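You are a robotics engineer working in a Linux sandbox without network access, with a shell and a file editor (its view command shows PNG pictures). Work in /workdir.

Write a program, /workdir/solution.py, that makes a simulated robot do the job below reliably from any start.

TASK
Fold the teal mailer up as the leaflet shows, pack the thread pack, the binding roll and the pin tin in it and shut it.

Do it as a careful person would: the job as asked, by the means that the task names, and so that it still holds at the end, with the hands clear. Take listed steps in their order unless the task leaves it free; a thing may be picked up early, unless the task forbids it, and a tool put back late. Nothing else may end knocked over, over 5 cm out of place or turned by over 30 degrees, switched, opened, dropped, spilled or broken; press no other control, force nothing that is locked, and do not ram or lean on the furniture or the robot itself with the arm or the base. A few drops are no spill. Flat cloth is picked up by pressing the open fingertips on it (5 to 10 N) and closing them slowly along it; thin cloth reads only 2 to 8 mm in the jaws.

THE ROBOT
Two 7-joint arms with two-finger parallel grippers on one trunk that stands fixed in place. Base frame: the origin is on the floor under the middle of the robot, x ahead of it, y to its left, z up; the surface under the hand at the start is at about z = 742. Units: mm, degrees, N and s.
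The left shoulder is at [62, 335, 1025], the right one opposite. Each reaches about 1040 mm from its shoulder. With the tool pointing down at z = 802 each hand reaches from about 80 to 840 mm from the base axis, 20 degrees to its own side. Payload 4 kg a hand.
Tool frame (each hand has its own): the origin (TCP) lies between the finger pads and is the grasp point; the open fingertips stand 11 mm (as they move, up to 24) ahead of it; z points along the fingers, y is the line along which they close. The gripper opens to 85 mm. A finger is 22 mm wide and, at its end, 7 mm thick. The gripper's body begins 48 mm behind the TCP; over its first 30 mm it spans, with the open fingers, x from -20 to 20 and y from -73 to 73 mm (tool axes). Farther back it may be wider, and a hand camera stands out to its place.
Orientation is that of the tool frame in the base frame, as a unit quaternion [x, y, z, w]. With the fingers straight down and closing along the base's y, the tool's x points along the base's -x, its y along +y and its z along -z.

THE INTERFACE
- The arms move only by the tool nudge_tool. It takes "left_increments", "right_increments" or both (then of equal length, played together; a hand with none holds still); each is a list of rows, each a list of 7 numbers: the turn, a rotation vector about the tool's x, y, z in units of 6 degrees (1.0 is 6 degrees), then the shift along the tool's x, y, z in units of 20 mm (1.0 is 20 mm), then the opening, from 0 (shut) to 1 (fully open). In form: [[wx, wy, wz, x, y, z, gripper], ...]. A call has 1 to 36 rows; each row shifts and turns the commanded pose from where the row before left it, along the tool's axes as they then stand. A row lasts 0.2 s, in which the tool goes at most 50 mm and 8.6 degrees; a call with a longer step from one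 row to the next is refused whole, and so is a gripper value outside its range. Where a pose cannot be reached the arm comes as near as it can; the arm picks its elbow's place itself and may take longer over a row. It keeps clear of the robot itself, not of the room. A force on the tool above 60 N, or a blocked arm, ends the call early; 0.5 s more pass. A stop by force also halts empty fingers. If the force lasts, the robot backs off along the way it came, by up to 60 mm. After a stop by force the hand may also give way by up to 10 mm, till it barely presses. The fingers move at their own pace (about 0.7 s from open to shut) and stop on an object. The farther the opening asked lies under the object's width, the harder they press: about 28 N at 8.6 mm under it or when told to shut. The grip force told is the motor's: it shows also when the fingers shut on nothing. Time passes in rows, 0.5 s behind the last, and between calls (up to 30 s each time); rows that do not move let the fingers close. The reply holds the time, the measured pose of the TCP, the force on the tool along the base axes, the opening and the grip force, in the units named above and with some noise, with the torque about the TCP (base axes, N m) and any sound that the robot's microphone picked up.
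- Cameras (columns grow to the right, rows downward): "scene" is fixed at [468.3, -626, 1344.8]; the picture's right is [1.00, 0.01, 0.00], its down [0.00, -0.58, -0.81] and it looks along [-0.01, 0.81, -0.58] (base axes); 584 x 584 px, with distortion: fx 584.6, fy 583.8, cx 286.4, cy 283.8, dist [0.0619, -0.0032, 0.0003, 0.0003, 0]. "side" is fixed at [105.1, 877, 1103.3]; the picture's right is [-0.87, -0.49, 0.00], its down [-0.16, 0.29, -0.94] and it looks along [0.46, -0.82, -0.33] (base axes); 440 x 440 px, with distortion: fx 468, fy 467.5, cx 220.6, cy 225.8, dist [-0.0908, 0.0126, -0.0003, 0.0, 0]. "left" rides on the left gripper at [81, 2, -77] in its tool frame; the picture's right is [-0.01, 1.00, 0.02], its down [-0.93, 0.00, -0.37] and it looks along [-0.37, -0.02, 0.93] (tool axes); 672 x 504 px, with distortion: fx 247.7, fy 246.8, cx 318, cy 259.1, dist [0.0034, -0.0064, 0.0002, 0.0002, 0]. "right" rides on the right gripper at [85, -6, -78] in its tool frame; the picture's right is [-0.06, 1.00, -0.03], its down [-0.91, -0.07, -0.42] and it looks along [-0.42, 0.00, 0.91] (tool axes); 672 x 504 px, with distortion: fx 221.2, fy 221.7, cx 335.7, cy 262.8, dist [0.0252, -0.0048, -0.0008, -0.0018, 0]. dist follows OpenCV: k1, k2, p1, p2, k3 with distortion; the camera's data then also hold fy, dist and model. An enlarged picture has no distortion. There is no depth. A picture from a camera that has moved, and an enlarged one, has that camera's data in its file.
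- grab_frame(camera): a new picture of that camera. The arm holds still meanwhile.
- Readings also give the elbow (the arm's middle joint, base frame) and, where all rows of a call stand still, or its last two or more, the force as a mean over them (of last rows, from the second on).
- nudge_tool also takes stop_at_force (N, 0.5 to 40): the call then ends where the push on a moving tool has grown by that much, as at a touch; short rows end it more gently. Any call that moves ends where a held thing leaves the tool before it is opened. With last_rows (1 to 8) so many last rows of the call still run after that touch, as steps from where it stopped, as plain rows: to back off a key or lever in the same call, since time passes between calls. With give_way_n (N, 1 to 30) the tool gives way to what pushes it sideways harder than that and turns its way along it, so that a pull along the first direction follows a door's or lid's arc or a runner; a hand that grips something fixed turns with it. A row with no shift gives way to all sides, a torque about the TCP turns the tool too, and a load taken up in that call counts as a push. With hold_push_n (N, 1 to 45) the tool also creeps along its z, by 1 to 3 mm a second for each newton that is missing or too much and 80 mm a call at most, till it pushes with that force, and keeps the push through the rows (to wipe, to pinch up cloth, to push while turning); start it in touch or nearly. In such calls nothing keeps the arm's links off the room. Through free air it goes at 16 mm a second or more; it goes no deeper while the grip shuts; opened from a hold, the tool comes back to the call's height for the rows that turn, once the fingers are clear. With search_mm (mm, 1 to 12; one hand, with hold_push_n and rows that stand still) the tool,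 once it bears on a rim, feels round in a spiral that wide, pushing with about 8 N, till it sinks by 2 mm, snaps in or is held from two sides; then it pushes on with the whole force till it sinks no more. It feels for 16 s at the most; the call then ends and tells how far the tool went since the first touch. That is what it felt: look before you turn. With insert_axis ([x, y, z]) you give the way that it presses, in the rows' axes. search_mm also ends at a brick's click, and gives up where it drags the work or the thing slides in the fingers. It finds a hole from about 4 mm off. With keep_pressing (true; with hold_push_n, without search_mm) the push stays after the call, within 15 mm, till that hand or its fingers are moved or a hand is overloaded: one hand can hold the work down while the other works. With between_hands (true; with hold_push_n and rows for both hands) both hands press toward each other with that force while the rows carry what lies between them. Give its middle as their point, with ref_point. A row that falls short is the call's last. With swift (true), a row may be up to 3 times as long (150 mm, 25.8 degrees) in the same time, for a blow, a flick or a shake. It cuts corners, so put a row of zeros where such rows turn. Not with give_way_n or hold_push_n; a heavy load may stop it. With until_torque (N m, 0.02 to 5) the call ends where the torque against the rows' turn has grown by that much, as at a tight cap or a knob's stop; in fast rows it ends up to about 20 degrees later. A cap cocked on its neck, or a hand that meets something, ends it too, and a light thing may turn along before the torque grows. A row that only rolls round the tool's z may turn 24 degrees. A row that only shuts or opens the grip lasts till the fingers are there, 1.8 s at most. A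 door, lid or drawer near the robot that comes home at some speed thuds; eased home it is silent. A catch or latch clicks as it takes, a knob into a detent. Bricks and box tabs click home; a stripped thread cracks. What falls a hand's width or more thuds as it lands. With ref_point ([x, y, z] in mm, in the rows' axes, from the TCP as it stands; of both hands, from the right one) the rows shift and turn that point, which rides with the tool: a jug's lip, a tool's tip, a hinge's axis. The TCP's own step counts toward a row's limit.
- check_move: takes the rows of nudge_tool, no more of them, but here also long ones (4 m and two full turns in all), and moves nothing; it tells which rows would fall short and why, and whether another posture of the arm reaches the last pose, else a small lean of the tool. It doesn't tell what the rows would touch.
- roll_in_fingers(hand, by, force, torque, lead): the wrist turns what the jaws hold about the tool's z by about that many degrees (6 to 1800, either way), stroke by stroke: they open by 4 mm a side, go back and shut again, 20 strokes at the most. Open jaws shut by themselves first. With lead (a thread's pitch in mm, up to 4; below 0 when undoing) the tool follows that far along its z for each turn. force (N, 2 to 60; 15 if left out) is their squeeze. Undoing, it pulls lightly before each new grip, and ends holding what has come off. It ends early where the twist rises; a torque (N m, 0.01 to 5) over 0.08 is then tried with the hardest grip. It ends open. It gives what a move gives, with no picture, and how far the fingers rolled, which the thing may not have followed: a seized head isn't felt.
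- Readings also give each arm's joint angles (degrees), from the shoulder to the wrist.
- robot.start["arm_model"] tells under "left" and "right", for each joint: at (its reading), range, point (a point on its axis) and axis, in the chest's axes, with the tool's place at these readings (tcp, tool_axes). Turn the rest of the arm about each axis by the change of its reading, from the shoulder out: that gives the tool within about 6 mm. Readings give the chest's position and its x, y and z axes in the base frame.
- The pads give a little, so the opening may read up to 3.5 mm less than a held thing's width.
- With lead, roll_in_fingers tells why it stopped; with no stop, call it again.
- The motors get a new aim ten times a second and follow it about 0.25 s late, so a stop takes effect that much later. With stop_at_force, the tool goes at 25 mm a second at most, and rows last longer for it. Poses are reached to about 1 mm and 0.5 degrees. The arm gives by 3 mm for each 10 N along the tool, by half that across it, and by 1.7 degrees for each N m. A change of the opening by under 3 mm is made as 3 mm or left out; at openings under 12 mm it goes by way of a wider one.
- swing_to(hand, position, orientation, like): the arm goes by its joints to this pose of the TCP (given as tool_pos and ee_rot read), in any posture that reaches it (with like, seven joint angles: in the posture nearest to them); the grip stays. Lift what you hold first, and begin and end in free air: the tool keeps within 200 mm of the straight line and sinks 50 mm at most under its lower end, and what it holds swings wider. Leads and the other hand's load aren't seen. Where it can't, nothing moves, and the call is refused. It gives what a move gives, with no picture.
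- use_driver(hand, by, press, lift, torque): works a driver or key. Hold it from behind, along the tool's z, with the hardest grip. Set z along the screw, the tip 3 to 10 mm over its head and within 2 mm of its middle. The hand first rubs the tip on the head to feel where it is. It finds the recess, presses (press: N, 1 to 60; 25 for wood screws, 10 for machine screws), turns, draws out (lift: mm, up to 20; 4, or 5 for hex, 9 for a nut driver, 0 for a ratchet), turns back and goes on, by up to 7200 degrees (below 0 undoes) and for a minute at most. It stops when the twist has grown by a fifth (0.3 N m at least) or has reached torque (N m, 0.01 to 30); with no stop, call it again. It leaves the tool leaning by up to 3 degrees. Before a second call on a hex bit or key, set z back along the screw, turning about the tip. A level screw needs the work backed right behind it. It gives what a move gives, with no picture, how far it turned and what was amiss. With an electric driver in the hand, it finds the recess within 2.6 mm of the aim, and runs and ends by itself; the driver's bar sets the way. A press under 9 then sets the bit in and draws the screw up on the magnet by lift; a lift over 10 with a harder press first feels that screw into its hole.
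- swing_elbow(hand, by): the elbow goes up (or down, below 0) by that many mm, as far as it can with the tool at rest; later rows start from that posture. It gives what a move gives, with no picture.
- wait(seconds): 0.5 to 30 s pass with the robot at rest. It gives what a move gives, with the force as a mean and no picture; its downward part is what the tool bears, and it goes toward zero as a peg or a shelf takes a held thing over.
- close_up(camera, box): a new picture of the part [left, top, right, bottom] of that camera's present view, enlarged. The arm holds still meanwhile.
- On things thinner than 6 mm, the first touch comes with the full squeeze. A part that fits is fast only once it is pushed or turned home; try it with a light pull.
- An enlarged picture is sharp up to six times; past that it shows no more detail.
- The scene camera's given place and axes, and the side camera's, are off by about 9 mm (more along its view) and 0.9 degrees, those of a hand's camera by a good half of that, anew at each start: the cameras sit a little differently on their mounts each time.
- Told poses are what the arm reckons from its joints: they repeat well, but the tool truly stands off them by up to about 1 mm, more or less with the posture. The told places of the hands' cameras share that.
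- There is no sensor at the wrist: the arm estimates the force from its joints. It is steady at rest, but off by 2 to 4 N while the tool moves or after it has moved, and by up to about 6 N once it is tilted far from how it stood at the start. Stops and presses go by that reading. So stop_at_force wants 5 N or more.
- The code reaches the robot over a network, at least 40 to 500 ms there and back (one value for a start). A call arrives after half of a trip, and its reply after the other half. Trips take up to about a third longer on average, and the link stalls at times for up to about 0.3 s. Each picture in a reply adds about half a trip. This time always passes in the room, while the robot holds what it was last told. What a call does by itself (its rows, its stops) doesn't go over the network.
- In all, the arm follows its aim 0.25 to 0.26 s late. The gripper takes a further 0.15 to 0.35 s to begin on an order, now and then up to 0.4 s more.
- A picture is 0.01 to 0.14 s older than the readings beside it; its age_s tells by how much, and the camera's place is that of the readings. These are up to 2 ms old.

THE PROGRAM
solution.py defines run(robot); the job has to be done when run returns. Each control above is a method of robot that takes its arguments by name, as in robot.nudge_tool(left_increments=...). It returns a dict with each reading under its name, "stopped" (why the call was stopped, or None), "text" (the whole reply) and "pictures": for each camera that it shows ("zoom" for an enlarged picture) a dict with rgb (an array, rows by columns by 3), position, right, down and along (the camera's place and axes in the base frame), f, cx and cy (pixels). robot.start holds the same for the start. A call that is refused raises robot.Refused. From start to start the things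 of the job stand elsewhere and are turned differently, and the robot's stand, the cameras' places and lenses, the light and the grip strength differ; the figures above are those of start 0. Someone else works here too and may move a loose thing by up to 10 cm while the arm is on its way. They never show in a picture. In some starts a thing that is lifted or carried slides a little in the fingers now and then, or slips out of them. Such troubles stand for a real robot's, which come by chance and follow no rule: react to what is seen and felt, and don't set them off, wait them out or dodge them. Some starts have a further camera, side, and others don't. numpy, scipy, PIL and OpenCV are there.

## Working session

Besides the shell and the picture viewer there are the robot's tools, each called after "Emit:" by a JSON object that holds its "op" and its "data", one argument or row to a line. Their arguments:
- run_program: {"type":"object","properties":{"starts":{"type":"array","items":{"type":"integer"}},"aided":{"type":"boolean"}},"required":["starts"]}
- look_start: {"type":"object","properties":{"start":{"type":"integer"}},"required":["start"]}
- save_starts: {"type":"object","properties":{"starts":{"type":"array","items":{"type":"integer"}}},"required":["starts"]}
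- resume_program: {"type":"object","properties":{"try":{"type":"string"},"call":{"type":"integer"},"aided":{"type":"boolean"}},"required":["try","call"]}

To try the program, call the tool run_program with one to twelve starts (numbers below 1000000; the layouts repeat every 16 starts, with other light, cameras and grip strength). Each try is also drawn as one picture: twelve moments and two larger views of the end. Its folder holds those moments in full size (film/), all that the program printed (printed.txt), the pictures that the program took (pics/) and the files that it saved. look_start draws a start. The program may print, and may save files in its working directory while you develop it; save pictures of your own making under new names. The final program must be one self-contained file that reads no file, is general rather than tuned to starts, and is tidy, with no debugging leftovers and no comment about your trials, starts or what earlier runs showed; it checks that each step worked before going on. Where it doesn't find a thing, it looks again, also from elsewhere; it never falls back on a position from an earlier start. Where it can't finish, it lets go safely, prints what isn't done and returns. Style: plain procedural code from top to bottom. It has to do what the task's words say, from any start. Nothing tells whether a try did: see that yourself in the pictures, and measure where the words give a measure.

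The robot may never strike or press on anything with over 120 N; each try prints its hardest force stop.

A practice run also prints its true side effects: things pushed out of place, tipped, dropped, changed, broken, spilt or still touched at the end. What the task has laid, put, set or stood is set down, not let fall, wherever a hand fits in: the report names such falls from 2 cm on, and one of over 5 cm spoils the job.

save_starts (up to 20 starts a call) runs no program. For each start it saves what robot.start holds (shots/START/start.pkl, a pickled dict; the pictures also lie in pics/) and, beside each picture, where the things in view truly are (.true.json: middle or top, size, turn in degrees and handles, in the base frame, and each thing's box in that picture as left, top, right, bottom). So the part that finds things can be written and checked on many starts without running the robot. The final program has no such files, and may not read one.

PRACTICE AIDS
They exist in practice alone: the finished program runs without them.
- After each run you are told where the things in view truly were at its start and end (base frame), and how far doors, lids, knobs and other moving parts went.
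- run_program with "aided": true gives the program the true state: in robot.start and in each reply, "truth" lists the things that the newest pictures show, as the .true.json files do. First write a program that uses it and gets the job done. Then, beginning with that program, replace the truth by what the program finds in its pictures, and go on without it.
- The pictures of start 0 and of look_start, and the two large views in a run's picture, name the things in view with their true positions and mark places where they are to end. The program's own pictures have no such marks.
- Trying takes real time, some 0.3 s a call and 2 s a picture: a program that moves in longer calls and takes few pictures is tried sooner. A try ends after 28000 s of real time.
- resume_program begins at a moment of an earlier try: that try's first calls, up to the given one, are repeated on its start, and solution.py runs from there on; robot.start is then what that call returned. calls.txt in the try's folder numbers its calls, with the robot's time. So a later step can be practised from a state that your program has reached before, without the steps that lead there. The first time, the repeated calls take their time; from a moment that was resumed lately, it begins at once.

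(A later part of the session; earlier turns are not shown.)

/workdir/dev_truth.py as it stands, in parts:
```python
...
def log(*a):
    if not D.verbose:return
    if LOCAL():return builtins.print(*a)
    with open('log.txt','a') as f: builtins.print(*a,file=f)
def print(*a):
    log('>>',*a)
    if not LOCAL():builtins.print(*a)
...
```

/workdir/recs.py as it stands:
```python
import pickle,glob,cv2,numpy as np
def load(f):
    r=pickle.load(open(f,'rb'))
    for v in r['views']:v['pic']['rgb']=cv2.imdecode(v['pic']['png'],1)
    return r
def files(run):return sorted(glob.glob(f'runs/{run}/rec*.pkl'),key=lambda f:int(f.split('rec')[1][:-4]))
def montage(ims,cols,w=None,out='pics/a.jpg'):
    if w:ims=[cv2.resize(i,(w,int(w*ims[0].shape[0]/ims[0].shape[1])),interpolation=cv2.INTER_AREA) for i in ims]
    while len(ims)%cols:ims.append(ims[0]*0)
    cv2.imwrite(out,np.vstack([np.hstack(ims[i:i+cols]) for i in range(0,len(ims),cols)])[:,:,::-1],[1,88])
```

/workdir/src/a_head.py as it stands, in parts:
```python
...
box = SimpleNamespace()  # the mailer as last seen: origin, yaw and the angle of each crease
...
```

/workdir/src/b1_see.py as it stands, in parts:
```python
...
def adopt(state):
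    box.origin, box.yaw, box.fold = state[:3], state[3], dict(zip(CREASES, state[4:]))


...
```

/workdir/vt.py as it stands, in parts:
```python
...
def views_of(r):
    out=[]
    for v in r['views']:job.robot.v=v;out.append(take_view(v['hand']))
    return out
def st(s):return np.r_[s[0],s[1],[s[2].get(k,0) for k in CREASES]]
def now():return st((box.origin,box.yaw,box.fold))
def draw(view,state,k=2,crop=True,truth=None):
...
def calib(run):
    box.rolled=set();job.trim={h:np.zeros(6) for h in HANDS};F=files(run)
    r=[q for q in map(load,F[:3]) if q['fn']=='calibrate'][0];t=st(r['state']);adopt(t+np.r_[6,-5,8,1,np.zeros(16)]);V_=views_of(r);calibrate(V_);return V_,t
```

Emit:
{"op": "run_program", "data": {
  "starts": [130,131,133,139,140,142],
  "aided": true
}}

```text
start 130: the program ran to its end; ended at 902 s after 455 calls; force stops 0; side effects: none; picture: runs/047_start130/film.png
truly, at the start (base frame, mm): teal mailer middle [508.0, 198.0, 750.0], turned -62.0 degrees; thread pack middle [717.0, -111.0, 767.0], turned 3.0 degrees; teal mailer inside top [511.0, 200.0, 751.0], turned -62.0 degrees; binding roll middle [669.0, -43.0, 768.0], turned 106.0 degrees; pin tin middle [739.0, -194.0, 762.0], turned -176.0 degrees; teal mailer front wall middle [430.0, 157.0, 750.0], turned to 0.0 degrees (shut 90.0, open 0.0); teal mailer back wall middle [586.0, 240.0, 750.0], turned to -0.0 degrees (shut 90.0, open 0.0); teal mailer left outer wall middle [447.0, 311.0, 750.0], turned to -0.0 degrees (shut 90.0, open 0.0); teal mailer left back ear middle [527.0, 346.0, 750.0], turned to 0.0 degrees (shut 90.0, open 0.0); teal mailer left front ear middle [374.0, 264.0, 750.0], turned to -0.0 degrees (shut 90.0, open 0.0); teal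 mailer left wall top middle [432.0, 340.0, 750.0], turned to 0.0 degrees (shut 90.0, open 0.0); teal mailer right outer wall middle [568.0, 85.0, 750.0], turned to -0.0 degrees (shut 90.0, open 0.0); teal mailer right back ear middle [642.0, 133.0, 750.0], turned to 0.0 degrees (shut 90.0, open 0.0); teal mailer right front ear middle [488.0, 50.0, 750.0], turned to -0.0 degrees (shut 90.0, open 0.0); teal mailer left inner wall middle [416.0, 368.0, 750.0], turned to 0.0 degrees (shut 90.0, open 0.0); teal mailer lid middle [662.0, 281.0, 750.0], turned to -0.0 degrees (shut 90.0, open 0.0)
truly, at the end (base frame, mm): teal mailer middle [442.0, 223.0, 750.0], turned -80.0 degrees; thread pack middle [436.0, 278.0, 766.0], turned 11.0 degrees; teal mailer inside top [446.0, 223.0, 751.0], turned -80.0 degrees; binding roll middle [436.0, 221.0, 767.0], turned 80.0 degrees; pin tin middle [455.0, 170.0, 762.0], turned -171.0 degrees; teal mailer left wall top middle [425.0, 316.0, 809.0], turned to 81.0 degrees (shut 90.0, open 0.0); teal mailer right wall top middle [459.0, 129.0, 809.0], turned to 84.7 degrees (shut 90.0, open 0.0); teal mailer right front ear middle [427.0, 123.0, 778.0], turned to 89.5 degrees (shut 90.0, open 0.0); teal mailer left outer wall middle [424.0, 319.0, 779.0], turned to 89.6 degrees (shut 90.0, open 0.0); teal mailer right outer wall middle [460.0, 126.0, 779.0], turned to 89.6 degrees (shut 90.0, open 0.0); teal mailer left back ear middle [457.0, 322.0, 777.0], turned to 89.5 degrees (shut 90.0, open 0.0); teal mailer left inner wall middle [425.0, 312.0, 781.0], turned to 98.2 degrees (shut 90.0, open 0.0); teal mailer left lid wing middle [427.0, 307.0, 785.0], turned to 93.5 degrees (shut 90.0, open 0.0); teal mailer right inner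 wall middle [459.0, 133.0, 780.0], turned to 94.6 degrees (shut 90.0, open 0.0); teal mailer right lid wing middle [458.0, 137.0, 785.0], turned to 91.2 degrees (shut 90.0, open 0.0); teal mailer left front ear middle [392.0, 310.0, 778.0], turned to 89.5 degrees (shut 90.0, open 0.0)
truly, parts that move: teal mailer front wall turns from 90 (shut) to 0 (open) degrees: 0 at the start, 0 to 144.3 on the way, 89.2 at the end; teal mailer back wall turns from 90 (shut) to 0 (open) degrees: -0 at the start, -0 to 141.7 on the way, 91.1 at the end; teal mailer left outer wall turns from 90 (shut) to 0 (open) degrees: -0 at the start, -0 to 90.5 on the way, 89.6 at the end; teal mailer left back ear turns from 90 (shut) to 0 (open) degrees: 0 at the start, -6.9 to 166.2 on the way, 89.5 at the end; teal mailer left front ear turns from 90 (shut) to 0 (open) degrees: -0 at the start, -6.8 to 171.8 on the way, 89.5 at the end; teal mailer left wall top turns from 90 (shut) to 0 (open) degrees: 0 at the start, 0 to 98.5 on the way, 81 at the end; teal mailer right outer wall turns from 90 (shut) to 0 (open) degrees: -0 at the start, -0 to 90.4 on the way, 89.6 at the end; teal mailer right back ear turns from 90 (shut) to 0 (open) degrees: 0 at the start, -7 to 167.5 on the way, 89.5 at the end
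The mailer is folded, packed and shut.

start 131: the program ran to its end; ended at 911 s after 474 calls; force stops 0; side effects: none; picture: runs/047_start131/film.png
truly, at the start (base frame, mm): teal mailer middle [364.0, 142.0, 748.0], turned -98.0 degrees; thread pack middle [386.0, -296.0, 763.0], turned 17.0 degrees; teal mailer inside top [368.0, 141.0, 749.0], turned -98.0 degrees; binding roll middle [375.0, -198.0, 766.0], turned -148.0 degrees; pin tin middle [390.0, -376.0, 760.0], turned -9.0 degrees; order tray middle [396.0, -271.0, 752.0], turned 2.0 degrees; teal mailer back wall middle [452.0, 129.0, 748.0], turned to -0.0 degrees (shut 90.0, open 0.0); teal mailer lid middle [538.0, 117.0, 748.0], turned to -0.0 degrees (shut 90.0, open 0.0); teal mailer right back ear middle [434.0, 10.0, 748.0], turned to 0.0 degrees (shut 90.0, open 0.0); teal mailer left back ear middle [468.0, 249.0, 748.0], turned to 0.0 degrees (shut 90.0, open 0.0); teal mailer right lid wing middle [524.0, 9.0, 748.0], turned to 0.0 degrees (shut 90.0, open 0.0); teal mailer right outer wall middle [346.0, 15.0, 748.0], turned to -0.0 degrees (shut 90.0, open 0.0); teal mailer left lid wing middle [555.0, 225.0, 748.0], turned to 0.0 degrees (shut 90.0, open 0.0); teal mailer left outer wall middle [382.0, 268.0, 748.0], turned to -0.0 degrees (shut 90.0, open 0.0); teal mailer front wall middle [277.0, 154.0, 748.0], turned to 0.0 degrees (shut 90.0, open 0.0); teal mailer right wall top middle [342.0, -18.0, 748.0], turned to 0.0 degrees (shut 90.0, open 0.0)
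truly, at the end (base frame, mm): teal mailer middle [438.0, 219.0, 748.0], turned -79.0 degrees; thread pack middle [433.0, 274.0, 762.0], turned 11.0 degrees; teal mailer inside top [442.0, 220.0, 749.0], turned -79.0 degrees; binding roll middle [431.0, 217.0, 765.0], turned -171.0 degrees; pin tin middle [455.0, 166.0, 759.0], turned 10.0 degrees; teal mailer left wall top middle [419.0, 312.0, 807.0], turned to 82.2 degrees (shut 90.0, open 0.0); teal mailer right wall top middle [457.0, 125.0, 807.0], turned to 81.4 degrees (shut 90.0, open 0.0); teal mailer right front ear middle [424.0, 119.0, 776.0], turned to 89.5 degrees (shut 90.0, open 0.0); teal mailer left outer wall middle [419.0, 315.0, 778.0], turned to 89.6 degrees (shut 90.0, open 0.0); teal mailer left back ear middle [451.0, 318.0, 776.0], turned to 89.5 degrees (shut 90.0, open 0.0); teal mailer right outer wall middle [457.0, 122.0, 778.0], turned to 89.6 degrees (shut 90.0, open 0.0); teal mailer left inner wall middle [420.0, 308.0, 779.0], turned to 97.1 degrees (shut 90.0, open 0.0); teal mailer left lid wing middle [422.0, 303.0, 783.0], turned to 92.5 degrees (shut 90.0, open 0.0); teal mailer right inner wall middle [456.0, 129.0, 779.0], turned to 97.9 degrees (shut 90.0, open 0.0); teal mailer right lid wing middle [455.0, 134.0, 783.0], turned to 90.7 degrees (shut 90.0, open 0.0); teal mailer left front ear middle [387.0, 306.0, 776.0], turned to 89.5 degrees (shut 90.0, open 0.0)
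truly, parts that move: teal mailer back wall turns from 90 (shut) to 0 (open) degrees: -0 at the start, -0.1 to 141.8 on the way, 90.8 at the end; teal mailer lid turns from 90 (shut) to 0 (open) degrees: -0 at the start, -2.1 to 91.5 on the way, 91.5 at the end; teal mailer right back ear turns from 90 (shut) to 0 (open) degrees: 0 at the start, -6.9 to 168.9 on the way, 89.5 at the end; teal mailer left back ear turns from 90 (shut) to 0 (open) degrees: 0 at the start, -6.8 to 169.1 on the way, 89.5 at the end; teal mailer right lid wing turns from 90 (shut) to 0 (open) degrees: 0 at the start, -0.3 to 164.1 on the way, 90.7 at the end; teal mailer right outer wall turns from 90 (shut) to 0 (open) degrees: -0 at the start, -0 to 90.4 on the way, 89.6 at the end; teal mailer left lid wing turns from 90 (shut) to 0 (open) degrees: 0 at the start, 0 to 167 on the way, 92.5 at the end; teal mailer left outer wall turns from 90 (shut) to 0 (open) degrees: -0 at the start, -0 to 90.9 on the way, 89.6 at the end
The mailer is folded, packed and shut.

start 133: the program ran to its end; ended at 793 s after 483 calls; force stops 0; side effects: none; picture: runs/047_start133/film.png
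truly, at the start (base frame, mm): teal mailer middle [504.0, 264.0, 741.0], turned -95.0 degrees; thread pack middle [571.0, -193.0, 757.0], turned 55.0 degrees; teal mailer inside top [508.0, 264.0, 742.0], turned -95.0 degrees; binding roll middle [632.0, -238.0, 759.0], turned -116.0 degrees; pin tin middle [504.0, -144.0, 753.0], turned -132.0 degrees; order tray middle [565.0, -187.0, 745.0], turned -142.0 degrees; teal mailer front wall middle [416.0, 272.0, 741.0], turned to 0.0 degrees (shut 90.0, open 0.0); teal mailer back wall middle [592.0, 256.0, 741.0], turned to -0.0 degrees (shut 90.0, open 0.0); teal mailer right outer wall middle [492.0, 137.0, 741.0], turned to -0.0 degrees (shut 90.0, open 0.0); teal mailer right front ear middle [406.0, 151.0, 741.0], turned to -0.0 degrees (shut 90.0, open 0.0); teal mailer left outer wall middle [515.0, 392.0, 741.0], turned to -0.0 degrees (shut 90.0, open 0.0); teal mailer left front ear middle [427.0, 392.0, 741.0], turned to -0.0 degrees (shut 90.0, open 0.0); teal mailer right wall top middle [490.0, 104.0, 741.0], turned to 0.0 degrees (shut 90.0, open 0.0); teal mailer right back ear middle [580.0, 136.0, 741.0], turned to 0.0 degrees (shut 90.0, open 0.0); teal mailer left wall top middle [517.0, 424.0, 741.0], turned to 0.0 degrees (shut 90.0, open 0.0); teal mailer left back ear middle [601.0, 377.0, 741.0], turned to 0.0 degrees (shut 90.0, open 0.0)
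truly, at the end (base frame, mm): teal mailer middle [461.0, 222.0, 741.0], turned -77.0 degrees; thread pack middle [457.0, 275.0, 756.0], turned -167.0 degrees; teal mailer inside top [465.0, 223.0, 742.0], turned -77.0 degrees; binding roll middle [455.0, 218.0, 759.0], turned -123.0 degrees; pin tin middle [479.0, 170.0, 752.0], turned 13.0 degrees; teal mailer left wall top middle [441.0, 315.0, 800.0], turned to 83.9 degrees (shut 90.0, open 0.0); teal mailer right wall top middle [482.0, 129.0, 800.0], turned to 89.5 degrees (shut 90.0, open 0.0); teal mailer right front ear middle [450.0, 122.0, 769.0], turned to 89.5 degrees (shut 90.0, open 0.0); teal mailer left outer wall middle [440.0, 318.0, 771.0], turned to 89.6 degrees (shut 90.0, open 0.0); teal mailer left back ear middle [472.0, 322.0, 769.0], turned to 89.5 degrees (shut 90.0, open 0.0); teal mailer right outer wall middle [483.0, 126.0, 771.0], turned to 89.5 degrees (shut 90.0, open 0.0); teal mailer left inner wall middle [441.0, 311.0, 772.0], turned to 95.4 degrees (shut 90.0, open 0.0); teal mailer left lid wing middle [443.0, 306.0, 776.0], turned to 92.6 degrees (shut 90.0, open 0.0); teal mailer right lid wing middle [481.0, 137.0, 776.0], turned to 90.7 degrees (shut 90.0, open 0.0); teal mailer right inner wall middle [482.0, 133.0, 771.0], turned to 89.8 degrees (shut 90.0, open 0.0); teal mailer left front ear middle [408.0, 307.0, 769.0], turned to 89.5 degrees (shut 90.0, open 0.0)
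truly, parts that move: teal mailer front wall turns from 90 (shut) to 0 (open) degrees: 0 at the start, 0 to 140.8 on the way, 89.3 at the end; teal mailer back wall turns from 90 (shut) to 0 (open) degrees: -0 at the start, -0 to 141.3 on the way, 90.9 at the end; teal mailer right outer wall turns from 90 (shut) to 0 (open) degrees: -0 at the start, -0 to 90.4 on the way, 89.5 at the end; teal mailer right front ear turns from 90 (shut) to 0 (open) degrees: -0 at the start, -5.4 to 167.1 on the way, 89.5 at the end; teal mailer left outer wall turns from 90 (shut) to 0 (open) degrees: -0 at the start, -0 to 90.5 on the way, 89.6 at the end; teal mailer left front ear turns from 90 (shut) to 0 (open) degrees: -0 at the start, -0.9 to 167.6 on the way, 89.5 at the end; teal mailer right wall top turns from 90 (shut) to 0 (open) degrees: 0 at the start, -0.2 to 99.6 on the way, 89.5 at the end; teal mailer right back ear turns from 90 (shut) to 0 (open) degrees: 0 at the start, -6.4 to 169.4 on the way, 89.5 at the end
The mailer is folded, packed and shut.

start 139: the program ran to its end; ended at 858 s after 511 calls; force stops 0; side effects: none; picture: runs/047_start139/film.png
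truly, at the start (base frame, mm): teal mailer middle [362.0, 111.0, 751.0], turned -100.0 degrees; thread pack middle [530.0, -220.0, 769.0], turned 132.0 degrees; teal mailer inside top [366.0, 110.0, 753.0], turned -100.0 degrees; binding roll middle [467.0, -155.0, 770.0], turned 57.0 degrees; pin tin middle [583.0, -300.0, 764.0], turned -160.0 degrees; teal mailer left lid wing middle [555.0, 188.0, 751.0], turned to 0.0 degrees (shut 90.0, open 0.0); teal mailer lid middle [535.0, 81.0, 751.0], turned to -0.0 degrees (shut 90.0, open 0.0); teal mailer left back ear middle [469.0, 215.0, 751.0], turned to 0.0 degrees (shut 90.0, open 0.0); teal mailer back wall middle [450.0, 96.0, 751.0], turned to -0.0 degrees (shut 90.0, open 0.0); order tray middle [530.0, -220.0, 756.0], turned 38.0 degrees; teal mailer tuck flap middle [617.0, 67.0, 751.0], turned to -0.0 degrees (shut 90.0, open 0.0); teal mailer left outer wall middle [384.0, 237.0, 751.0], turned to -0.0 degrees (shut 90.0, open 0.0); teal mailer right lid wing middle [518.0, -26.0, 751.0], turned to 0.0 degrees (shut 90.0, open 0.0); teal mailer left wall top middle [390.0, 269.0, 751.0], turned to 0.0 degrees (shut 90.0, open 0.0); teal mailer left inner wall middle [396.0, 301.0, 751.0], turned to 0.0 degrees (shut 90.0, open 0.0); teal mailer right back ear middle [428.0, -23.0, 751.0], turned to 0.0 degrees (shut 90.0, open 0.0)
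truly, at the end (base frame, mm): teal mailer middle [438.0, 220.0, 751.0], turned -80.0 degrees; thread pack middle [436.0, 274.0, 768.0], turned -170.0 degrees; teal mailer inside top [442.0, 221.0, 753.0], turned -80.0 degrees; binding roll middle [430.0, 217.0, 769.0], turned 33.0 degrees; pin tin middle [454.0, 168.0, 763.0], turned 9.0 degrees; teal mailer left wall top middle [422.0, 314.0, 811.0], turned to 85.1 degrees (shut 90.0, open 0.0); teal mailer right wall top middle [454.0, 127.0, 811.0], turned to 80.9 degrees (shut 90.0, open 0.0); teal mailer right front ear middle [422.0, 121.0, 780.0], turned to 89.5 degrees (shut 90.0, open 0.0); teal mailer left outer wall middle [421.0, 317.0, 781.0], turned to 89.5 degrees (shut 90.0, open 0.0); teal mailer right outer wall middle [455.0, 123.0, 781.0], turned to 89.6 degrees (shut 90.0, open 0.0); teal mailer left back ear middle [454.0, 320.0, 779.0], turned to 89.5 degrees (shut 90.0, open 0.0); teal mailer left inner wall middle [422.0, 310.0, 782.0], turned to 94.2 degrees (shut 90.0, open 0.0); teal mailer right inner wall middle [454.0, 130.0, 782.0], turned to 98.3 degrees (shut 90.0, open 0.0); teal mailer left lid wing middle [424.0, 304.0, 786.0], turned to 95.1 degrees (shut 90.0, open 0.0); teal mailer right lid wing middle [453.0, 136.0, 786.0], turned to 92.4 degrees (shut 90.0, open 0.0); teal mailer left front ear middle [389.0, 308.0, 780.0], turned to 89.5 degrees (shut 90.0, open 0.0)
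truly, parts that move: teal mailer left lid wing turns from 90 (shut) to 0 (open) degrees: 0 at the start, 0 to 172 on the way, 95.1 at the end; teal mailer lid turns from 90 (shut) to 0 (open) degrees: -0 at the start, -2 to 91.5 on the way, 91.5 at the end; teal mailer left back ear turns from 90 (shut) to 0 (open) degrees: 0 at the start, -6.9 to 168.6 on the way, 89.5 at the end; teal mailer back wall turns from 90 (shut) to 0 (open) degrees: -0 at the start, -0 to 141.8 on the way, 90.8 at the end; teal mailer tuck flap turns from 90 (shut) to 0 (open) degrees: -0 at the start, -1.3 to 111.1 on the way, 88 at the end; teal mailer left outer wall turns from 90 (shut) to 0 (open) degrees: -0 at the start, -0 to 90.5 on the way, 89.5 at the end; teal mailer right lid wing turns from 90 (shut) to 0 (open) degrees: 0 at the start, -0.6 to 165.2 on the way, 92.4 at the end; teal mailer left wall top turns from 90 (shut) to 0 (open) degrees: 0 at the start, 0 to 98.1 on the way, 85.1 at the end
Stopped: it did not hold after 5 tries. Not done: press the lid home.

start 140: the program ran to its end; ended at 851 s after 487 calls; force stops 0; side effects: none; picture: runs/047_start140/film.png
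truly, at the start (base frame, mm): teal mailer middle [370.0, 194.0, 748.0], turned -83.0 degrees; thread pack middle [542.0, -142.0, 764.0], turned 8.0 degrees; teal mailer inside top [374.0, 194.0, 749.0], turned -83.0 degrees; binding roll middle [564.0, -206.0, 764.0], turned 162.0 degrees; pin tin middle [548.0, -74.0, 759.0], turned 48.0 degrees; teal mailer back wall middle [458.0, 204.0, 748.0], turned to -0.0 degrees (shut 90.0, open 0.0); teal mailer lid middle [544.0, 214.0, 748.0], turned to -0.0 degrees (shut 90.0, open 0.0); teal mailer left lid wing middle [533.0, 322.0, 748.0], turned to 0.0 degrees (shut 90.0, open 0.0); teal mailer right lid wing middle [558.0, 106.0, 748.0], turned to 0.0 degrees (shut 90.0, open 0.0); teal mailer left back ear middle [443.0, 324.0, 748.0], turned to 0.0 degrees (shut 90.0, open 0.0); teal mailer tuck flap middle [627.0, 224.0, 748.0], turned to -0.0 degrees (shut 90.0, open 0.0); teal mailer right back ear middle [471.0, 84.0, 748.0], turned to 0.0 degrees (shut 90.0, open 0.0); teal mailer left outer wall middle [355.0, 321.0, 748.0], turned to -0.0 degrees (shut 90.0, open 0.0); teal mailer right outer wall middle [385.0, 67.0, 748.0], turned to -0.0 degrees (shut 90.0, open 0.0); mailer leaflet middle [771.0, 315.0, 879.0], turned -69.0 degrees; order tray middle [557.0, -144.0, 752.0], turned -179.0 degrees
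truly, at the end (base frame, mm): teal mailer middle [440.0, 265.0, 748.0], turned -81.0 degrees; thread pack middle [436.0, 319.0, 763.0], turned 9.0 degrees; teal mailer inside top [444.0, 265.0, 749.0], turned -81.0 degrees; binding roll middle [433.0, 265.0, 764.0], turned 146.0 degrees; pin tin middle [453.0, 210.0, 759.0], turned -171.0 degrees; teal mailer left wall top middle [425.0, 359.0, 807.0], turned to 82.0 degrees (shut 90.0, open 0.0); teal mailer right wall top middle [455.0, 171.0, 807.0], turned to 84.6 degrees (shut 90.0, open 0.0); teal mailer right front ear middle [422.0, 166.0, 776.0], turned to 89.5 degrees (shut 90.0, open 0.0); teal mailer left outer wall middle [424.0, 362.0, 778.0], turned to 89.6 degrees (shut 90.0, open 0.0); teal mailer right outer wall middle [456.0, 167.0, 778.0], turned to 89.6 degrees (shut 90.0, open 0.0); teal mailer left back ear middle [457.0, 364.0, 776.0], turned to 89.5 degrees (shut 90.0, open 0.0); teal mailer left lid wing middle [427.0, 351.0, 783.0], turned to 89.0 degrees (shut 90.0, open 0.0); teal mailer left inner wall middle [426.0, 355.0, 779.0], turned to 97.2 degrees (shut 90.0, open 0.0); teal mailer right lid wing middle [454.0, 179.0, 783.0], turned to 90.1 degrees (shut 90.0, open 0.0); teal mailer right inner wall middle [454.0, 174.0, 779.0], turned to 94.7 degrees (shut 90.0, open 0.0); teal mailer left front ear middle [392.0, 353.0, 776.0], turned to 89.5 degrees (shut 90.0, open 0.0)
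truly, parts that move: teal mailer back wall turns from 90 (shut) to 0 (open) degrees: -0 at the start, -0 to 142 on the way, 90.8 at the end; teal mailer lid turns from 90 (shut) to 0 (open) degrees: -0 at the start, -1.9 to 91.5 on the way, 91.5 at the end; teal mailer left lid wing turns from 90 (shut) to 0 (open) degrees: 0 at the start, 0 to 168.4 on the way, 89 at the end; teal mailer right lid wing turns from 90 (shut) to 0 (open) degrees: 0 at the start, -0.1 to 165.7 on the way, 90.1 at the end; teal mailer left back ear turns from 90 (shut) to 0 (open) degrees: 0 at the start, -6.9 to 167 on the way, 89.5 at the end; teal mailer tuck flap turns from 90 (shut) to 0 (open) degrees: -0 at the start, -0.9 to 113.1 on the way, 88 at the end; teal mailer right back ear turns from 90 (shut) to 0 (open) degrees: 0 at the start, -7 to 169.7 on the way, 89.5 at the end; teal mailer left outer wall turns from 90 (shut) to 0 (open) degrees: -0 at the start, -0 to 90.5 on the way, 89.6 at the end
Stopped: it did not hold after 5 tries. Not done: press the lid home.

start 142: the program ran to its end; ended at 776 s after 454 calls; force stops 0; side effects: none; picture: runs/047_start142/film.png
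truly, at the start (base frame, mm): teal mailer middle [429.0, 46.0, 751.0], turned -58.0 degrees; thread pack middle [541.0, -284.0, 766.0], turned -114.0 degrees; teal mailer inside top [432.0, 48.0, 752.0], turned -58.0 degrees; binding roll middle [474.0, -287.0, 769.0], turned 25.0 degrees; pin tin middle [629.0, -303.0, 763.0], turned -27.0 degrees; order tray middle [549.0, -275.0, 755.0], turned 83.0 degrees; teal mailer back wall middle [504.0, 93.0, 751.0], turned to -0.0 degrees (shut 90.0, open 0.0); teal mailer right inner wall middle [531.0, -118.0, 751.0], turned to 0.0 degrees (shut 90.0, open 0.0); teal mailer right front ear middle [419.0, -103.0, 751.0], turned to -0.0 degrees (shut 90.0, open 0.0); teal mailer right wall top middle [514.0, -91.0, 751.0], turned to 0.0 degrees (shut 90.0, open 0.0); teal mailer left back ear middle [439.0, 195.0, 751.0], turned to 0.0 degrees (shut 90.0, open 0.0); teal mailer left outer wall middle [361.0, 155.0, 751.0], turned to -0.0 degrees (shut 90.0, open 0.0); teal mailer front wall middle [354.0, -1.0, 751.0], turned to 0.0 degrees (shut 90.0, open 0.0); teal mailer lid middle [578.0, 139.0, 751.0], turned to -0.0 degrees (shut 90.0, open 0.0); teal mailer left wall top middle [344.0, 182.0, 751.0], turned to 0.0 degrees (shut 90.0, open 0.0); teal mailer right outer wall middle [496.0, -63.0, 751.0], turned to -0.0 degrees (shut 90.0, open 0.0)
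truly, at the end (base frame, mm): teal mailer middle [444.0, 220.0, 751.0], turned -77.0 degrees; thread pack middle [439.0, 276.0, 766.0], turned 13.0 degrees; teal mailer inside top [448.0, 221.0, 752.0], turned -77.0 degrees; binding roll middle [438.0, 219.0, 768.0], turned 21.0 degrees; pin tin middle [459.0, 167.0, 762.0], turned 13.0 degrees; teal mailer left wall top middle [424.0, 313.0, 810.0], turned to 92.7 degrees (shut 90.0, open 0.0); teal mailer right wall top middle [465.0, 127.0, 810.0], turned to 81.2 degrees (shut 90.0, open 0.0); teal mailer right front ear middle [433.0, 120.0, 779.0], turned to 89.5 degrees (shut 90.0, open 0.0); teal mailer left outer wall middle [423.0, 316.0, 781.0], turned to 89.5 degrees (shut 90.0, open 0.0); teal mailer left back ear middle [455.0, 320.0, 779.0], turned to 89.5 degrees (shut 90.0, open 0.0); teal mailer right outer wall middle [466.0, 124.0, 781.0], turned to 89.6 degrees (shut 90.0, open 0.0); teal mailer left lid wing middle [426.0, 304.0, 786.0], turned to 92.1 degrees (shut 90.0, open 0.0); teal mailer left inner wall middle [425.0, 309.0, 781.0], turned to 86.6 degrees (shut 90.0, open 0.0); teal mailer right inner wall middle [464.0, 131.0, 782.0], turned to 98.0 degrees (shut 90.0, open 0.0); teal mailer right lid wing middle [464.0, 135.0, 786.0], turned to 89.6 degrees (shut 90.0, open 0.0); teal mailer left front ear middle [391.0, 306.0, 779.0], turned to 89.5 degrees (shut 90.0, open 0.0)
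truly, parts that move: teal mailer back wall turns from 90 (shut) to 0 (open) degrees: -0 at the start, -0 to 141.5 on the way, 91 at the end; teal mailer right inner wall turns from 90 (shut) to 0 (open) degrees: 0 at the start, 0 to 109.7 on the way, 98 at the end; teal mailer right front ear turns from 90 (shut) to 0 (open) degrees: -0 at the start, -14.4 to 166.2 on the way, 89.5 at the end; teal mailer right wall top turns from 90 (shut) to 0 (open) degrees: 0 at the start, -0.3 to 99.1 on the way, 81.2 at the end; teal mailer left back ear turns from 90 (shut) to 0 (open) degrees: 0 at the start, -6.5 to 167.1 on the way, 89.5 at the end; teal mailer left outer wall turns from 90 (shut) to 0 (open) degrees: -0 at the start, -0 to 90.6 on the way, 89.5 at the end; teal mailer front wall turns from 90 (shut) to 0 (open) degrees: 0 at the start, 0 to 145 on the way, 89.3 at the end; teal mailer lid turns from 90 (shut) to 0 (open) degrees: -0 at the start, -1.5 to 91.3 on the way, 91.3 at the end
The mailer is folded, packed and shut.
```

```bash
cd /workdir; cp -r src src_047
cat > sm <<'E'
#!/bin/bash
# sm NNN: retries, troubles and vision errors
for r in runs/$1_*; do echo "# ${r#runs/}: $(grep -E '^== .* [1-9] call' $r/log.txt | sed 's/== //;s/ call /@/' | tr '\n' ';')"; awk '/^==/{s=$2" "$3} /^>> (Try|Stop)|NOT|Traceback|Error|LIMIT|OOR|q0\.[0-6]/{print "   " s ": " $0}' $r/log.txt | cut -c1-${W:-130} | awk '{k=$1$2$3$4$5; if(k!=p)print; p=k}'; done
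E
chmod +x sm; ./sm 047; grep -h "see.*(" runs/047_*/log.txt | cut -c1-100 | head -30; grep -A14 "== press_lid 0" runs/047_start139/log.txt | cut -c1-110;  grep -A8 "== press_lid 0" runs/047_start130/log.txt | cut -c1-110
```

```text
# 047_start130: fold_wing right 1@357;fold_wing left 1@391;
   fold_side left:    ! ["left OOR: row 1 (row 1: the arm can't take that pose from this posture; short by 0.0 mm and 3.0 degrees)
   fold_side right:    ! ["right OOR: row 1 (row 1: the arm can't take that pose from this posture; short by 0.0 mm and 4.0 degree
# 047_start131: start_front_wall 1@50;fold_wing right 1@377;fold_wing left 1@411;
   start_front_wall 0:    LIMIT left [ -66.  112. -134.  106.   58.  103.   40.]
   start_front_wall 1:    LIMIT left [ -67.  111. -134.  106.   58.  102.   41.]
   fold_front_wall 0:    LIMIT left [ -70.  108. -127.  106.   55.   97.   45.]
# 047_start133: start_front_wall 1@51;fold_wing right 1@386;fold_wing left 1@420;
   fold_side left:    ! ["left OOR: row 1 (row 1: the arm can't take that pose from this posture; short by 0.0 mm and 4.0 degrees)
# 047_start139: fold_wing right 1@362;fold_wing left 1@396;press_lid 1@461;press_lid 2@472;press_lid 3@483;press_lid 4@494;
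   start_front_wall 0:    LIMIT left [ -64.  112. -134.  108.   58.  100.   37.]
   fold_front_wall 0:    LIMIT left [ -67.  108. -128.  108.   56.   95.   40.]
   fold_side right:    ! ["right OOR: row 1 (row 1: the arm can't take that pose from this posture; short by 0.0 mm and 3.0 degree
   press_lid 4: >> Stopped: it did not hold after 5 tries. Not done: press the lid home.
# 047_start140: fold_wing right 1@355;press_lid 1@434;press_lid 2@445;press_lid 3@457;press_lid 4@469;
   start_front_wall 0:    LIMIT left [ -72.  109. -130.   98.   54.  106.   51.]
   fold_front_wall 0:    LIMIT left [ -74.  106. -126.   98.   53.  103.   53.]
   press_lid 4: >> Stopped: it did not hold after 5 tries. Not done: press the lid home.
# 047_start142: fold_wing right 1@356;fold_wing left 1@391;
   start_front_wall 0:    LIMIT left [ -60.  108. -128.  114.   61.   89.   32.]
   fold_front_wall 0:    LIMIT left [ -60.  109. -128.  114.   61.   90.   32.]
   fold_wing right:   see41 q0.62 lt=82(-11) li=97(+10)
   fold_wing right:   see43 q0.61 lt=82(-11) li=97(+10)
  see20 q0.91 F=81 lbe=83(-15)
  see22 q0.88 y=215 F=82 lbe=83(-15)
  see51 q0.84 y=220(+3)
  see22 q0.87 F=82 lbe=84(-14)
  see25 q0.82 x=451(+2)
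  see43 q0.89 tuck=5(+5) lw=16 rw=2
  see20 q0.89 F=82 lbe=83(-14) rfe=88
  see17 q0.86 F=89 B=67(+3) lid=-3 lo=-4
  see20 q0.88 F=82 lbe=84(-15) lt=36(-13) li=42(+14)
  see13 q0.77 F=76(-6) lfe=1
  see20 q0.87 F=82 lbe=83(-15)
  see22 q0.86 lt=82(-11) li=97(+10)
  see23 q0.78 lt=82(-11) li=97(+10)
  see24 q0.80 y=218 lt=82(-11) li=97(+10) rfe=90 rt=82 ri=97
  see25 q0.81 lt=82(-11) li=97(+10)
  see30 q0.83 lt=82(-11) li=97(+10)
  see35 q0.81 lt=82(-11) li=97(+10)
  see40 q0.80 lt=82(-11) li=97(+10)
  see41 q0.62 lt=82(-11) li=97(+10)
  see42 q0.81 x=441 tuck=-2 lt=82(-11) li=97(+10) rw=84
  see43 q0.61 lt=82(-11) li=97(+10)
  see44 q0.80 tuck=-2 lt=82(-11) li=97(+10) rw=89
  see45 q0.89 lt=82(-11)
  see46 q0.83 lt=82(-11) li=97(+10) lw=87
  see47 q0.91 lt=82(-11)
  see48 q0.83 lt=82(-11) li=97(+10) lw=91
  see49 q0.75 lt=82(-11) li=97(+10)
  see50 q0.79 lid=23 tuck=44 lt=82(-11) li=97(+10)
  see51 q0.76 lt=82(-11) li=97(+10)
  see52 q0.84 lid=117 tuck=84 lt=82(-11) li=97(+10)
== press_lid 0 call 448
press_on t787 r[-43,-1,63] f[0,-1,4] w0 | lid=90 tuck=90
press_on t789 r[-42,-0,61] f[-2,-3,10] w0 |
press_on t790 r[-42,-1,61] f[-2,-4,14] w0 |
  see53 q0.93
== press_lid 1 call 461
press_on t804 r[-42,-1,61] f[-2,-2,9] w0 |
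  see54 q0.92
== press_lid 2 call 472
press_on t816 r[-42,-0,61] f[-0,-1,8] w0 |
press_on t817 r[-42,-0,61] f[-1,-2,12] w0 |
  see55 q0.92
== press_lid 3 call 483
press_on t830 r[-42,-1,61] f[-2,-4,11] w0 |
  see56 q0.92
== press_lid 0 call 444
press_on t889 r[-43,0,64] f[-1,-1,3] w0 | lid=90 tuck=90
press_on t892 r[-43,0,61] f[-2,-2,9] w0 |
  see53 q0.94
>> The mailer is folded, packed and shut.
```

```bash
cd /workdir && grep -h -B1 "== press_lid 0" runs/047_*/log.txt | grep see | cut -c1-60; grep -A12 "== start_front_wall 0" runs/047_start133/log.txt | grep -v '^   !' | cut -c1-100; awk '/== fold_side left/{p=1} /== pack/{p=0} p' runs/047_start133/log.txt | cut -c1-125; python3 - <<'E'
from vt import *
run='047_start142';calib(run);z=box.origin[2];ims=[]
for n in (41,13):
    r=load(files(run)[n-1]);adopt(st(r['prior']));print(r['T']['teal mailer'].get('tilt'));ims+=[cv2.resize(draw(v,now(),3),(600,600)) for v in views_of(r)]
montage(ims,4,440)
E
```

```text
  see52 q0.93 lid=91 tuck=85
  see54 q0.91 lid=115 tuck=84
  see54 q0.88 lid=83 tuck=94
  see52 q0.92 lid=82 tuck=94
  see50 q0.92 lid=83 tuck=93
  see52 q0.84 lid=117 tuck=84 lt=82(-11) li=97(+10)
== start_front_wall 0 call 29
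press_down t58 l[15,-31,9] f[-4,2,35] w86 |
  see5 q0.87
start_front_ t64 r[-92,-47,3] f[-9,-2,13] w52 |
start_front_ t65 r[-91,-47,3] f[-15,-4,13] w53 |
  see6 q0.97
== start_front_wall 1 call 51
press_down t99 l[14,-31,9] f[-5,5,33] w86 |
  see7 q0.87
start_front_ t105 r[-94,-46,3] f[-9,-2,13] w53 |
start_front_ t106 r[-91,-46,3] f[-12,-3,13] w53 |
== fold_side left 0 call 191
pinch_board t345 r[-59,-61,31] f[-2,1,2] w3 | F=90 y=218
  see21 q0.81 y=218 F=91
raise_side_f t353 r[-59,-64,44] f[-1,-0,2] w3 | F=87 ro=6 x=446 y=215 tilt=8
raise_side_f t354 l[0,203,31] f[-1,1,-1] w0 | lo=4 lt=2
raise_side_f t355 r[-59,-59,30] f[-0,0,3] w3 | F=90 lo=17 lt=8 li=7 ro=1 y=217 tilt=0
raise_side_f t359 l[0,92,71] f[0,-1,6] w56 | lfe=90 lbe=98 lo=90 lt=49 li=29
square_walls t360 r[-62,-60,30] f[3,2,1] w3 | F=82 li=33
release_fron t363 r[-70,-62,90] f[-2,0,0] w50 | li=35
travel t365 r[14,-96,85] f[-1,-1,0] w65 | lt=47
  see22 q0.87 F=82 lbe=84(-14)
square_walls t370 r[18,-95,59] f[1,0,10] w64 |
square_walls t372 r[6,-96,52] f[-0,-1,9] w34 | F=85 B=89 lbe=90 lt=50
roll_inner_w t374 l[-1,87,35] f[0,-0,1] w43 | lt=98 li=38
roll_inner_w t375 l[-1,83,16] f[0,1,0] w34 | li=53
roll_inner_w t377 l[-1,93,14] f[-0,-2,0] w14 | lt=71 li=104
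seat_tabs t378 l[-0,96,15] f[0,3,-1] w9 | li=110
set_jaws t379 r[6,-96,51] f[-0,-1,8] w34 |
lift_off t381 r[6,-96,122] f[-1,0,-2] w33 | y=215
   ! ['heard: click, click']
seat_tabs t385 l[-0,98,15] f[-0,3,6] w21 | lt=81 li=99
   ! ["left OOR: row 1 (row 1: the arm can't take that pose from this posture; short by 0.0 mm and 4.0 degrees)"]
set_jaws t388 l[0,97,17] f[0,1,-0] w32 | x=448 y=213
  see23 q0.93 y=213 F=90 B=90 lfe=90 lbe=90 lt=82 li=97 rw=-2
== press_tabs left 0 call 229
press_on t404 l[-5,92,64] f[-2,1,0] w0 | F=88
press_on t406 l[-5,91,64] f[-4,1,12] w0 |
press_on t406 l[-5,91,63] f[-5,1,16] w0 | lt=84 li=96
  see24 q0.93
== fold_side right 0 call 240
pinch_board t419 l[-58,62,30] f[-2,1,-1] w3 | F=90
  see25 q0.82 x=451(+2)
raise_side_f t427 l[-62,65,44] f[-1,1,-1] w3 | y=216 tilt=7
raise_side_f t428 r[0,-202,31] f[-1,-2,-0] w0 | ro=4
raise_side_f t429 l[-61,60,30] f[-1,0,-0] w3 | ro=18 rt=8 ri=7 x=450 y=214 tilt=0
raise_side_f t433 r[0,-92,69] f[-1,1,3] w54 | rfe=90 rbe=90 ro=90 rt=71 ri=12
roll_inner_w t434 r[0,-86,37] f[-1,-1,5] w43 | rt=100 ri=31
roll_inner_w t435 r[0,-84,18] f[0,-2,4] w35 | ri=50
roll_inner_w t437 r[1,-94,14] f[0,0,1] w16 | rt=73 ri=99
seat_tabs t439 r[1,-95,15] f[-0,-2,-1] w9 | rt=70 ri=110 x=448
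set_jaws t441 l[-62,60,31] f[-0,0,-1] w28 | y=216
   ! ['heard: click, click']
seat_tabs t447 r[2,-97,17] f[-2,-2,8] w20 | rt=81 ri=99 x=450 y=218
  see26 q0.91 y=219 rfe=90 rt=82 ri=97
== press_tabs right 0 call 266
press_on t464 r[-5,-90,64] f[-3,-2,11] w0 |
press_on t465 r[-5,-90,63] f[-4,-2,15] w0 | rt=86 ri=94
press_on t466 r[-5,-90,62] f[-3,-2,16] w0 | rt=91 ri=90
  see27 q0.89
0
0
```

View /workdir/pics/a.jpg

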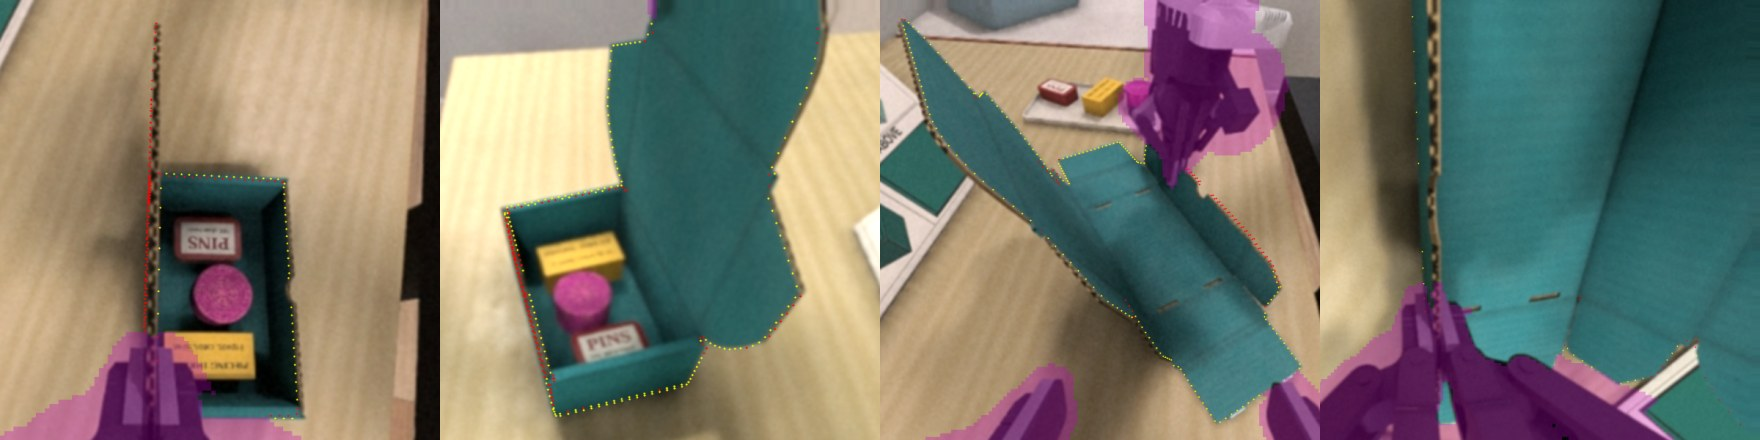

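```bash
cd /workdir && wc -l src/*.py && cat mk && cat src/f_main.py
```

```text
  267 src/a_head.py
   78 src/b0_model.py
  317 src/b1_see.py
   77 src/b2_things.py
  364 src/c_fold.py
  123 src/d_pack.py
  122 src/e_lid.py
   80 src/f_main.py
 1428 total
#!/bin/bash
# mk ['dev code' [extra files]]: builds solution.py; without argument the final program
cat src/*.py > solution.py
if [ -n "$1" ]; then c="$1"; shift; cat dev_truth.py "$@" >> solution.py; printf 'def run(robot):\n    job.robot=robot\n    try:\n        %s\n    except Exception:log(traceback.format_exc())\n' "$c" >> solution.py; fi
python3 -m py_compile solution.py
# ---------------------------------------------------------------- the job

def survey():
    """Find the flat blank, trim the hands' cameras on it, and find the things to pack."""
    box.fold, box.rolled = dict.fromkeys(CREASES, 0.0), set()
    find_blank()
    views = []
    for pose in ((160, 150, 10, 0), (160, 150, 10, 85), (160, 150, 10, 165), (230, 130, 55, 90)):
        travel(**{hand: [lookout(hand, *pose)] for hand in HANDS})
        views += [take_view(hand) for hand in HANDS]
    job.trim = {hand: np.zeros(6) for hand in HANDS}
    if not calibrate(views):
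        raise Trouble('the views of the flat mailer do not agree')
    search_table(THINGS)
    job.work_place = choose_work_place()
    clear_hands()
    locate()


def steps():
    """The steps in the leaflet's order: name, action, the creases it moves, and the test that it is done."""
    def stands(name, angle):
        return lambda: box.fold[name] > angle

    yield 'lift the front wall', start_front_wall, ['front'], stands('front', 17)
    yield 'fold the front wall', fold_front_wall, ['front'], stands('front', 66)
    yield 'lift the back wall', raise_back_wall, ['back'], stands('back', 48)
    yield 'bring the mailer within reach', slide_mailer, ['front'], can_reach_behind
    yield 'fold the back wall', fold_back_wall, ['back'], stands('back', 66)
    yield 'bring the mailer to the work place', slide_mailer, ['front'], at_work_place
    for hand in HANDS:
        ears = [hand + ' back ear', hand + ' front ear']
        yield f'fold the {hand} ears', partial(fold_ears, hand), ears, lambda: all(map(ear_is_in, ears))
    for hand in HANDS:
        walls = ['front', 'back', hand + ' side']
        yield f'fold the {hand} side', partial(fold_side, hand), walls, lambda: hand in box.rolled
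        yield f'press the {hand} tabs home', partial(press_tabs, hand), [], lambda: hand in job.pressed
    for name in THINGS:
        yield f'pack the {name}', partial(pack, name), [], partial(is_packed, name)
    for hand in HANDS[::-1]:
        yield f'fold the {hand} wing', partial(fold_wing, hand), [hand + ' wing'], partial(wing_is_in, hand)
    yield 'fold the tuck flap', fold_tuck, ['lid', 'tuck'], stands('tuck', 36)
    yield 'shut the lid', shut_lid, ['lid', 'tuck'], stands('lid', 66)
    yield 'press the lid home', press_lid, ['lid'], lambda: 'lid' in job.pressed and box.fold['lid'] > 86


def carry_out(action, moved, is_done):
    for attempt in range(TRIES):
        if is_done():
            return
        try:
            action(attempt)
            clear_hands()
        except Trouble as trouble:
            print('Trying again:', trouble)
            let_go()
            take_posture()
        find_mailer(moved)
    if not is_done():
        raise Trouble(f'it did not hold after {TRIES} tries')


def run(robot):
    job.robot, job.readings, job.clicks = robot, dict(robot.start), 0
    job.told = {hand: (None, None, 85) for hand in HANDS}
    job.told = {hand: measured(hand) for hand in HANDS}
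    job.things, job.packed, job.carrying = {}, set(), False
    job.holder, job.pinch, job.pressed = 'left', 15.5, set()
    to_do = [name for name, *_ in steps()]
    try:
        survey()
        for name, *step in steps():
            carry_out(*step)
            to_do.remove(name)
    except (Trouble, robot.Refused) as trouble:
        with suppress(robot.Refused):
            let_go()
        print(f'Stopped: {trouble}. Not done: {", ".join(to_do)}.')
    else:
        print('The mailer is folded, packed and shut.')
```

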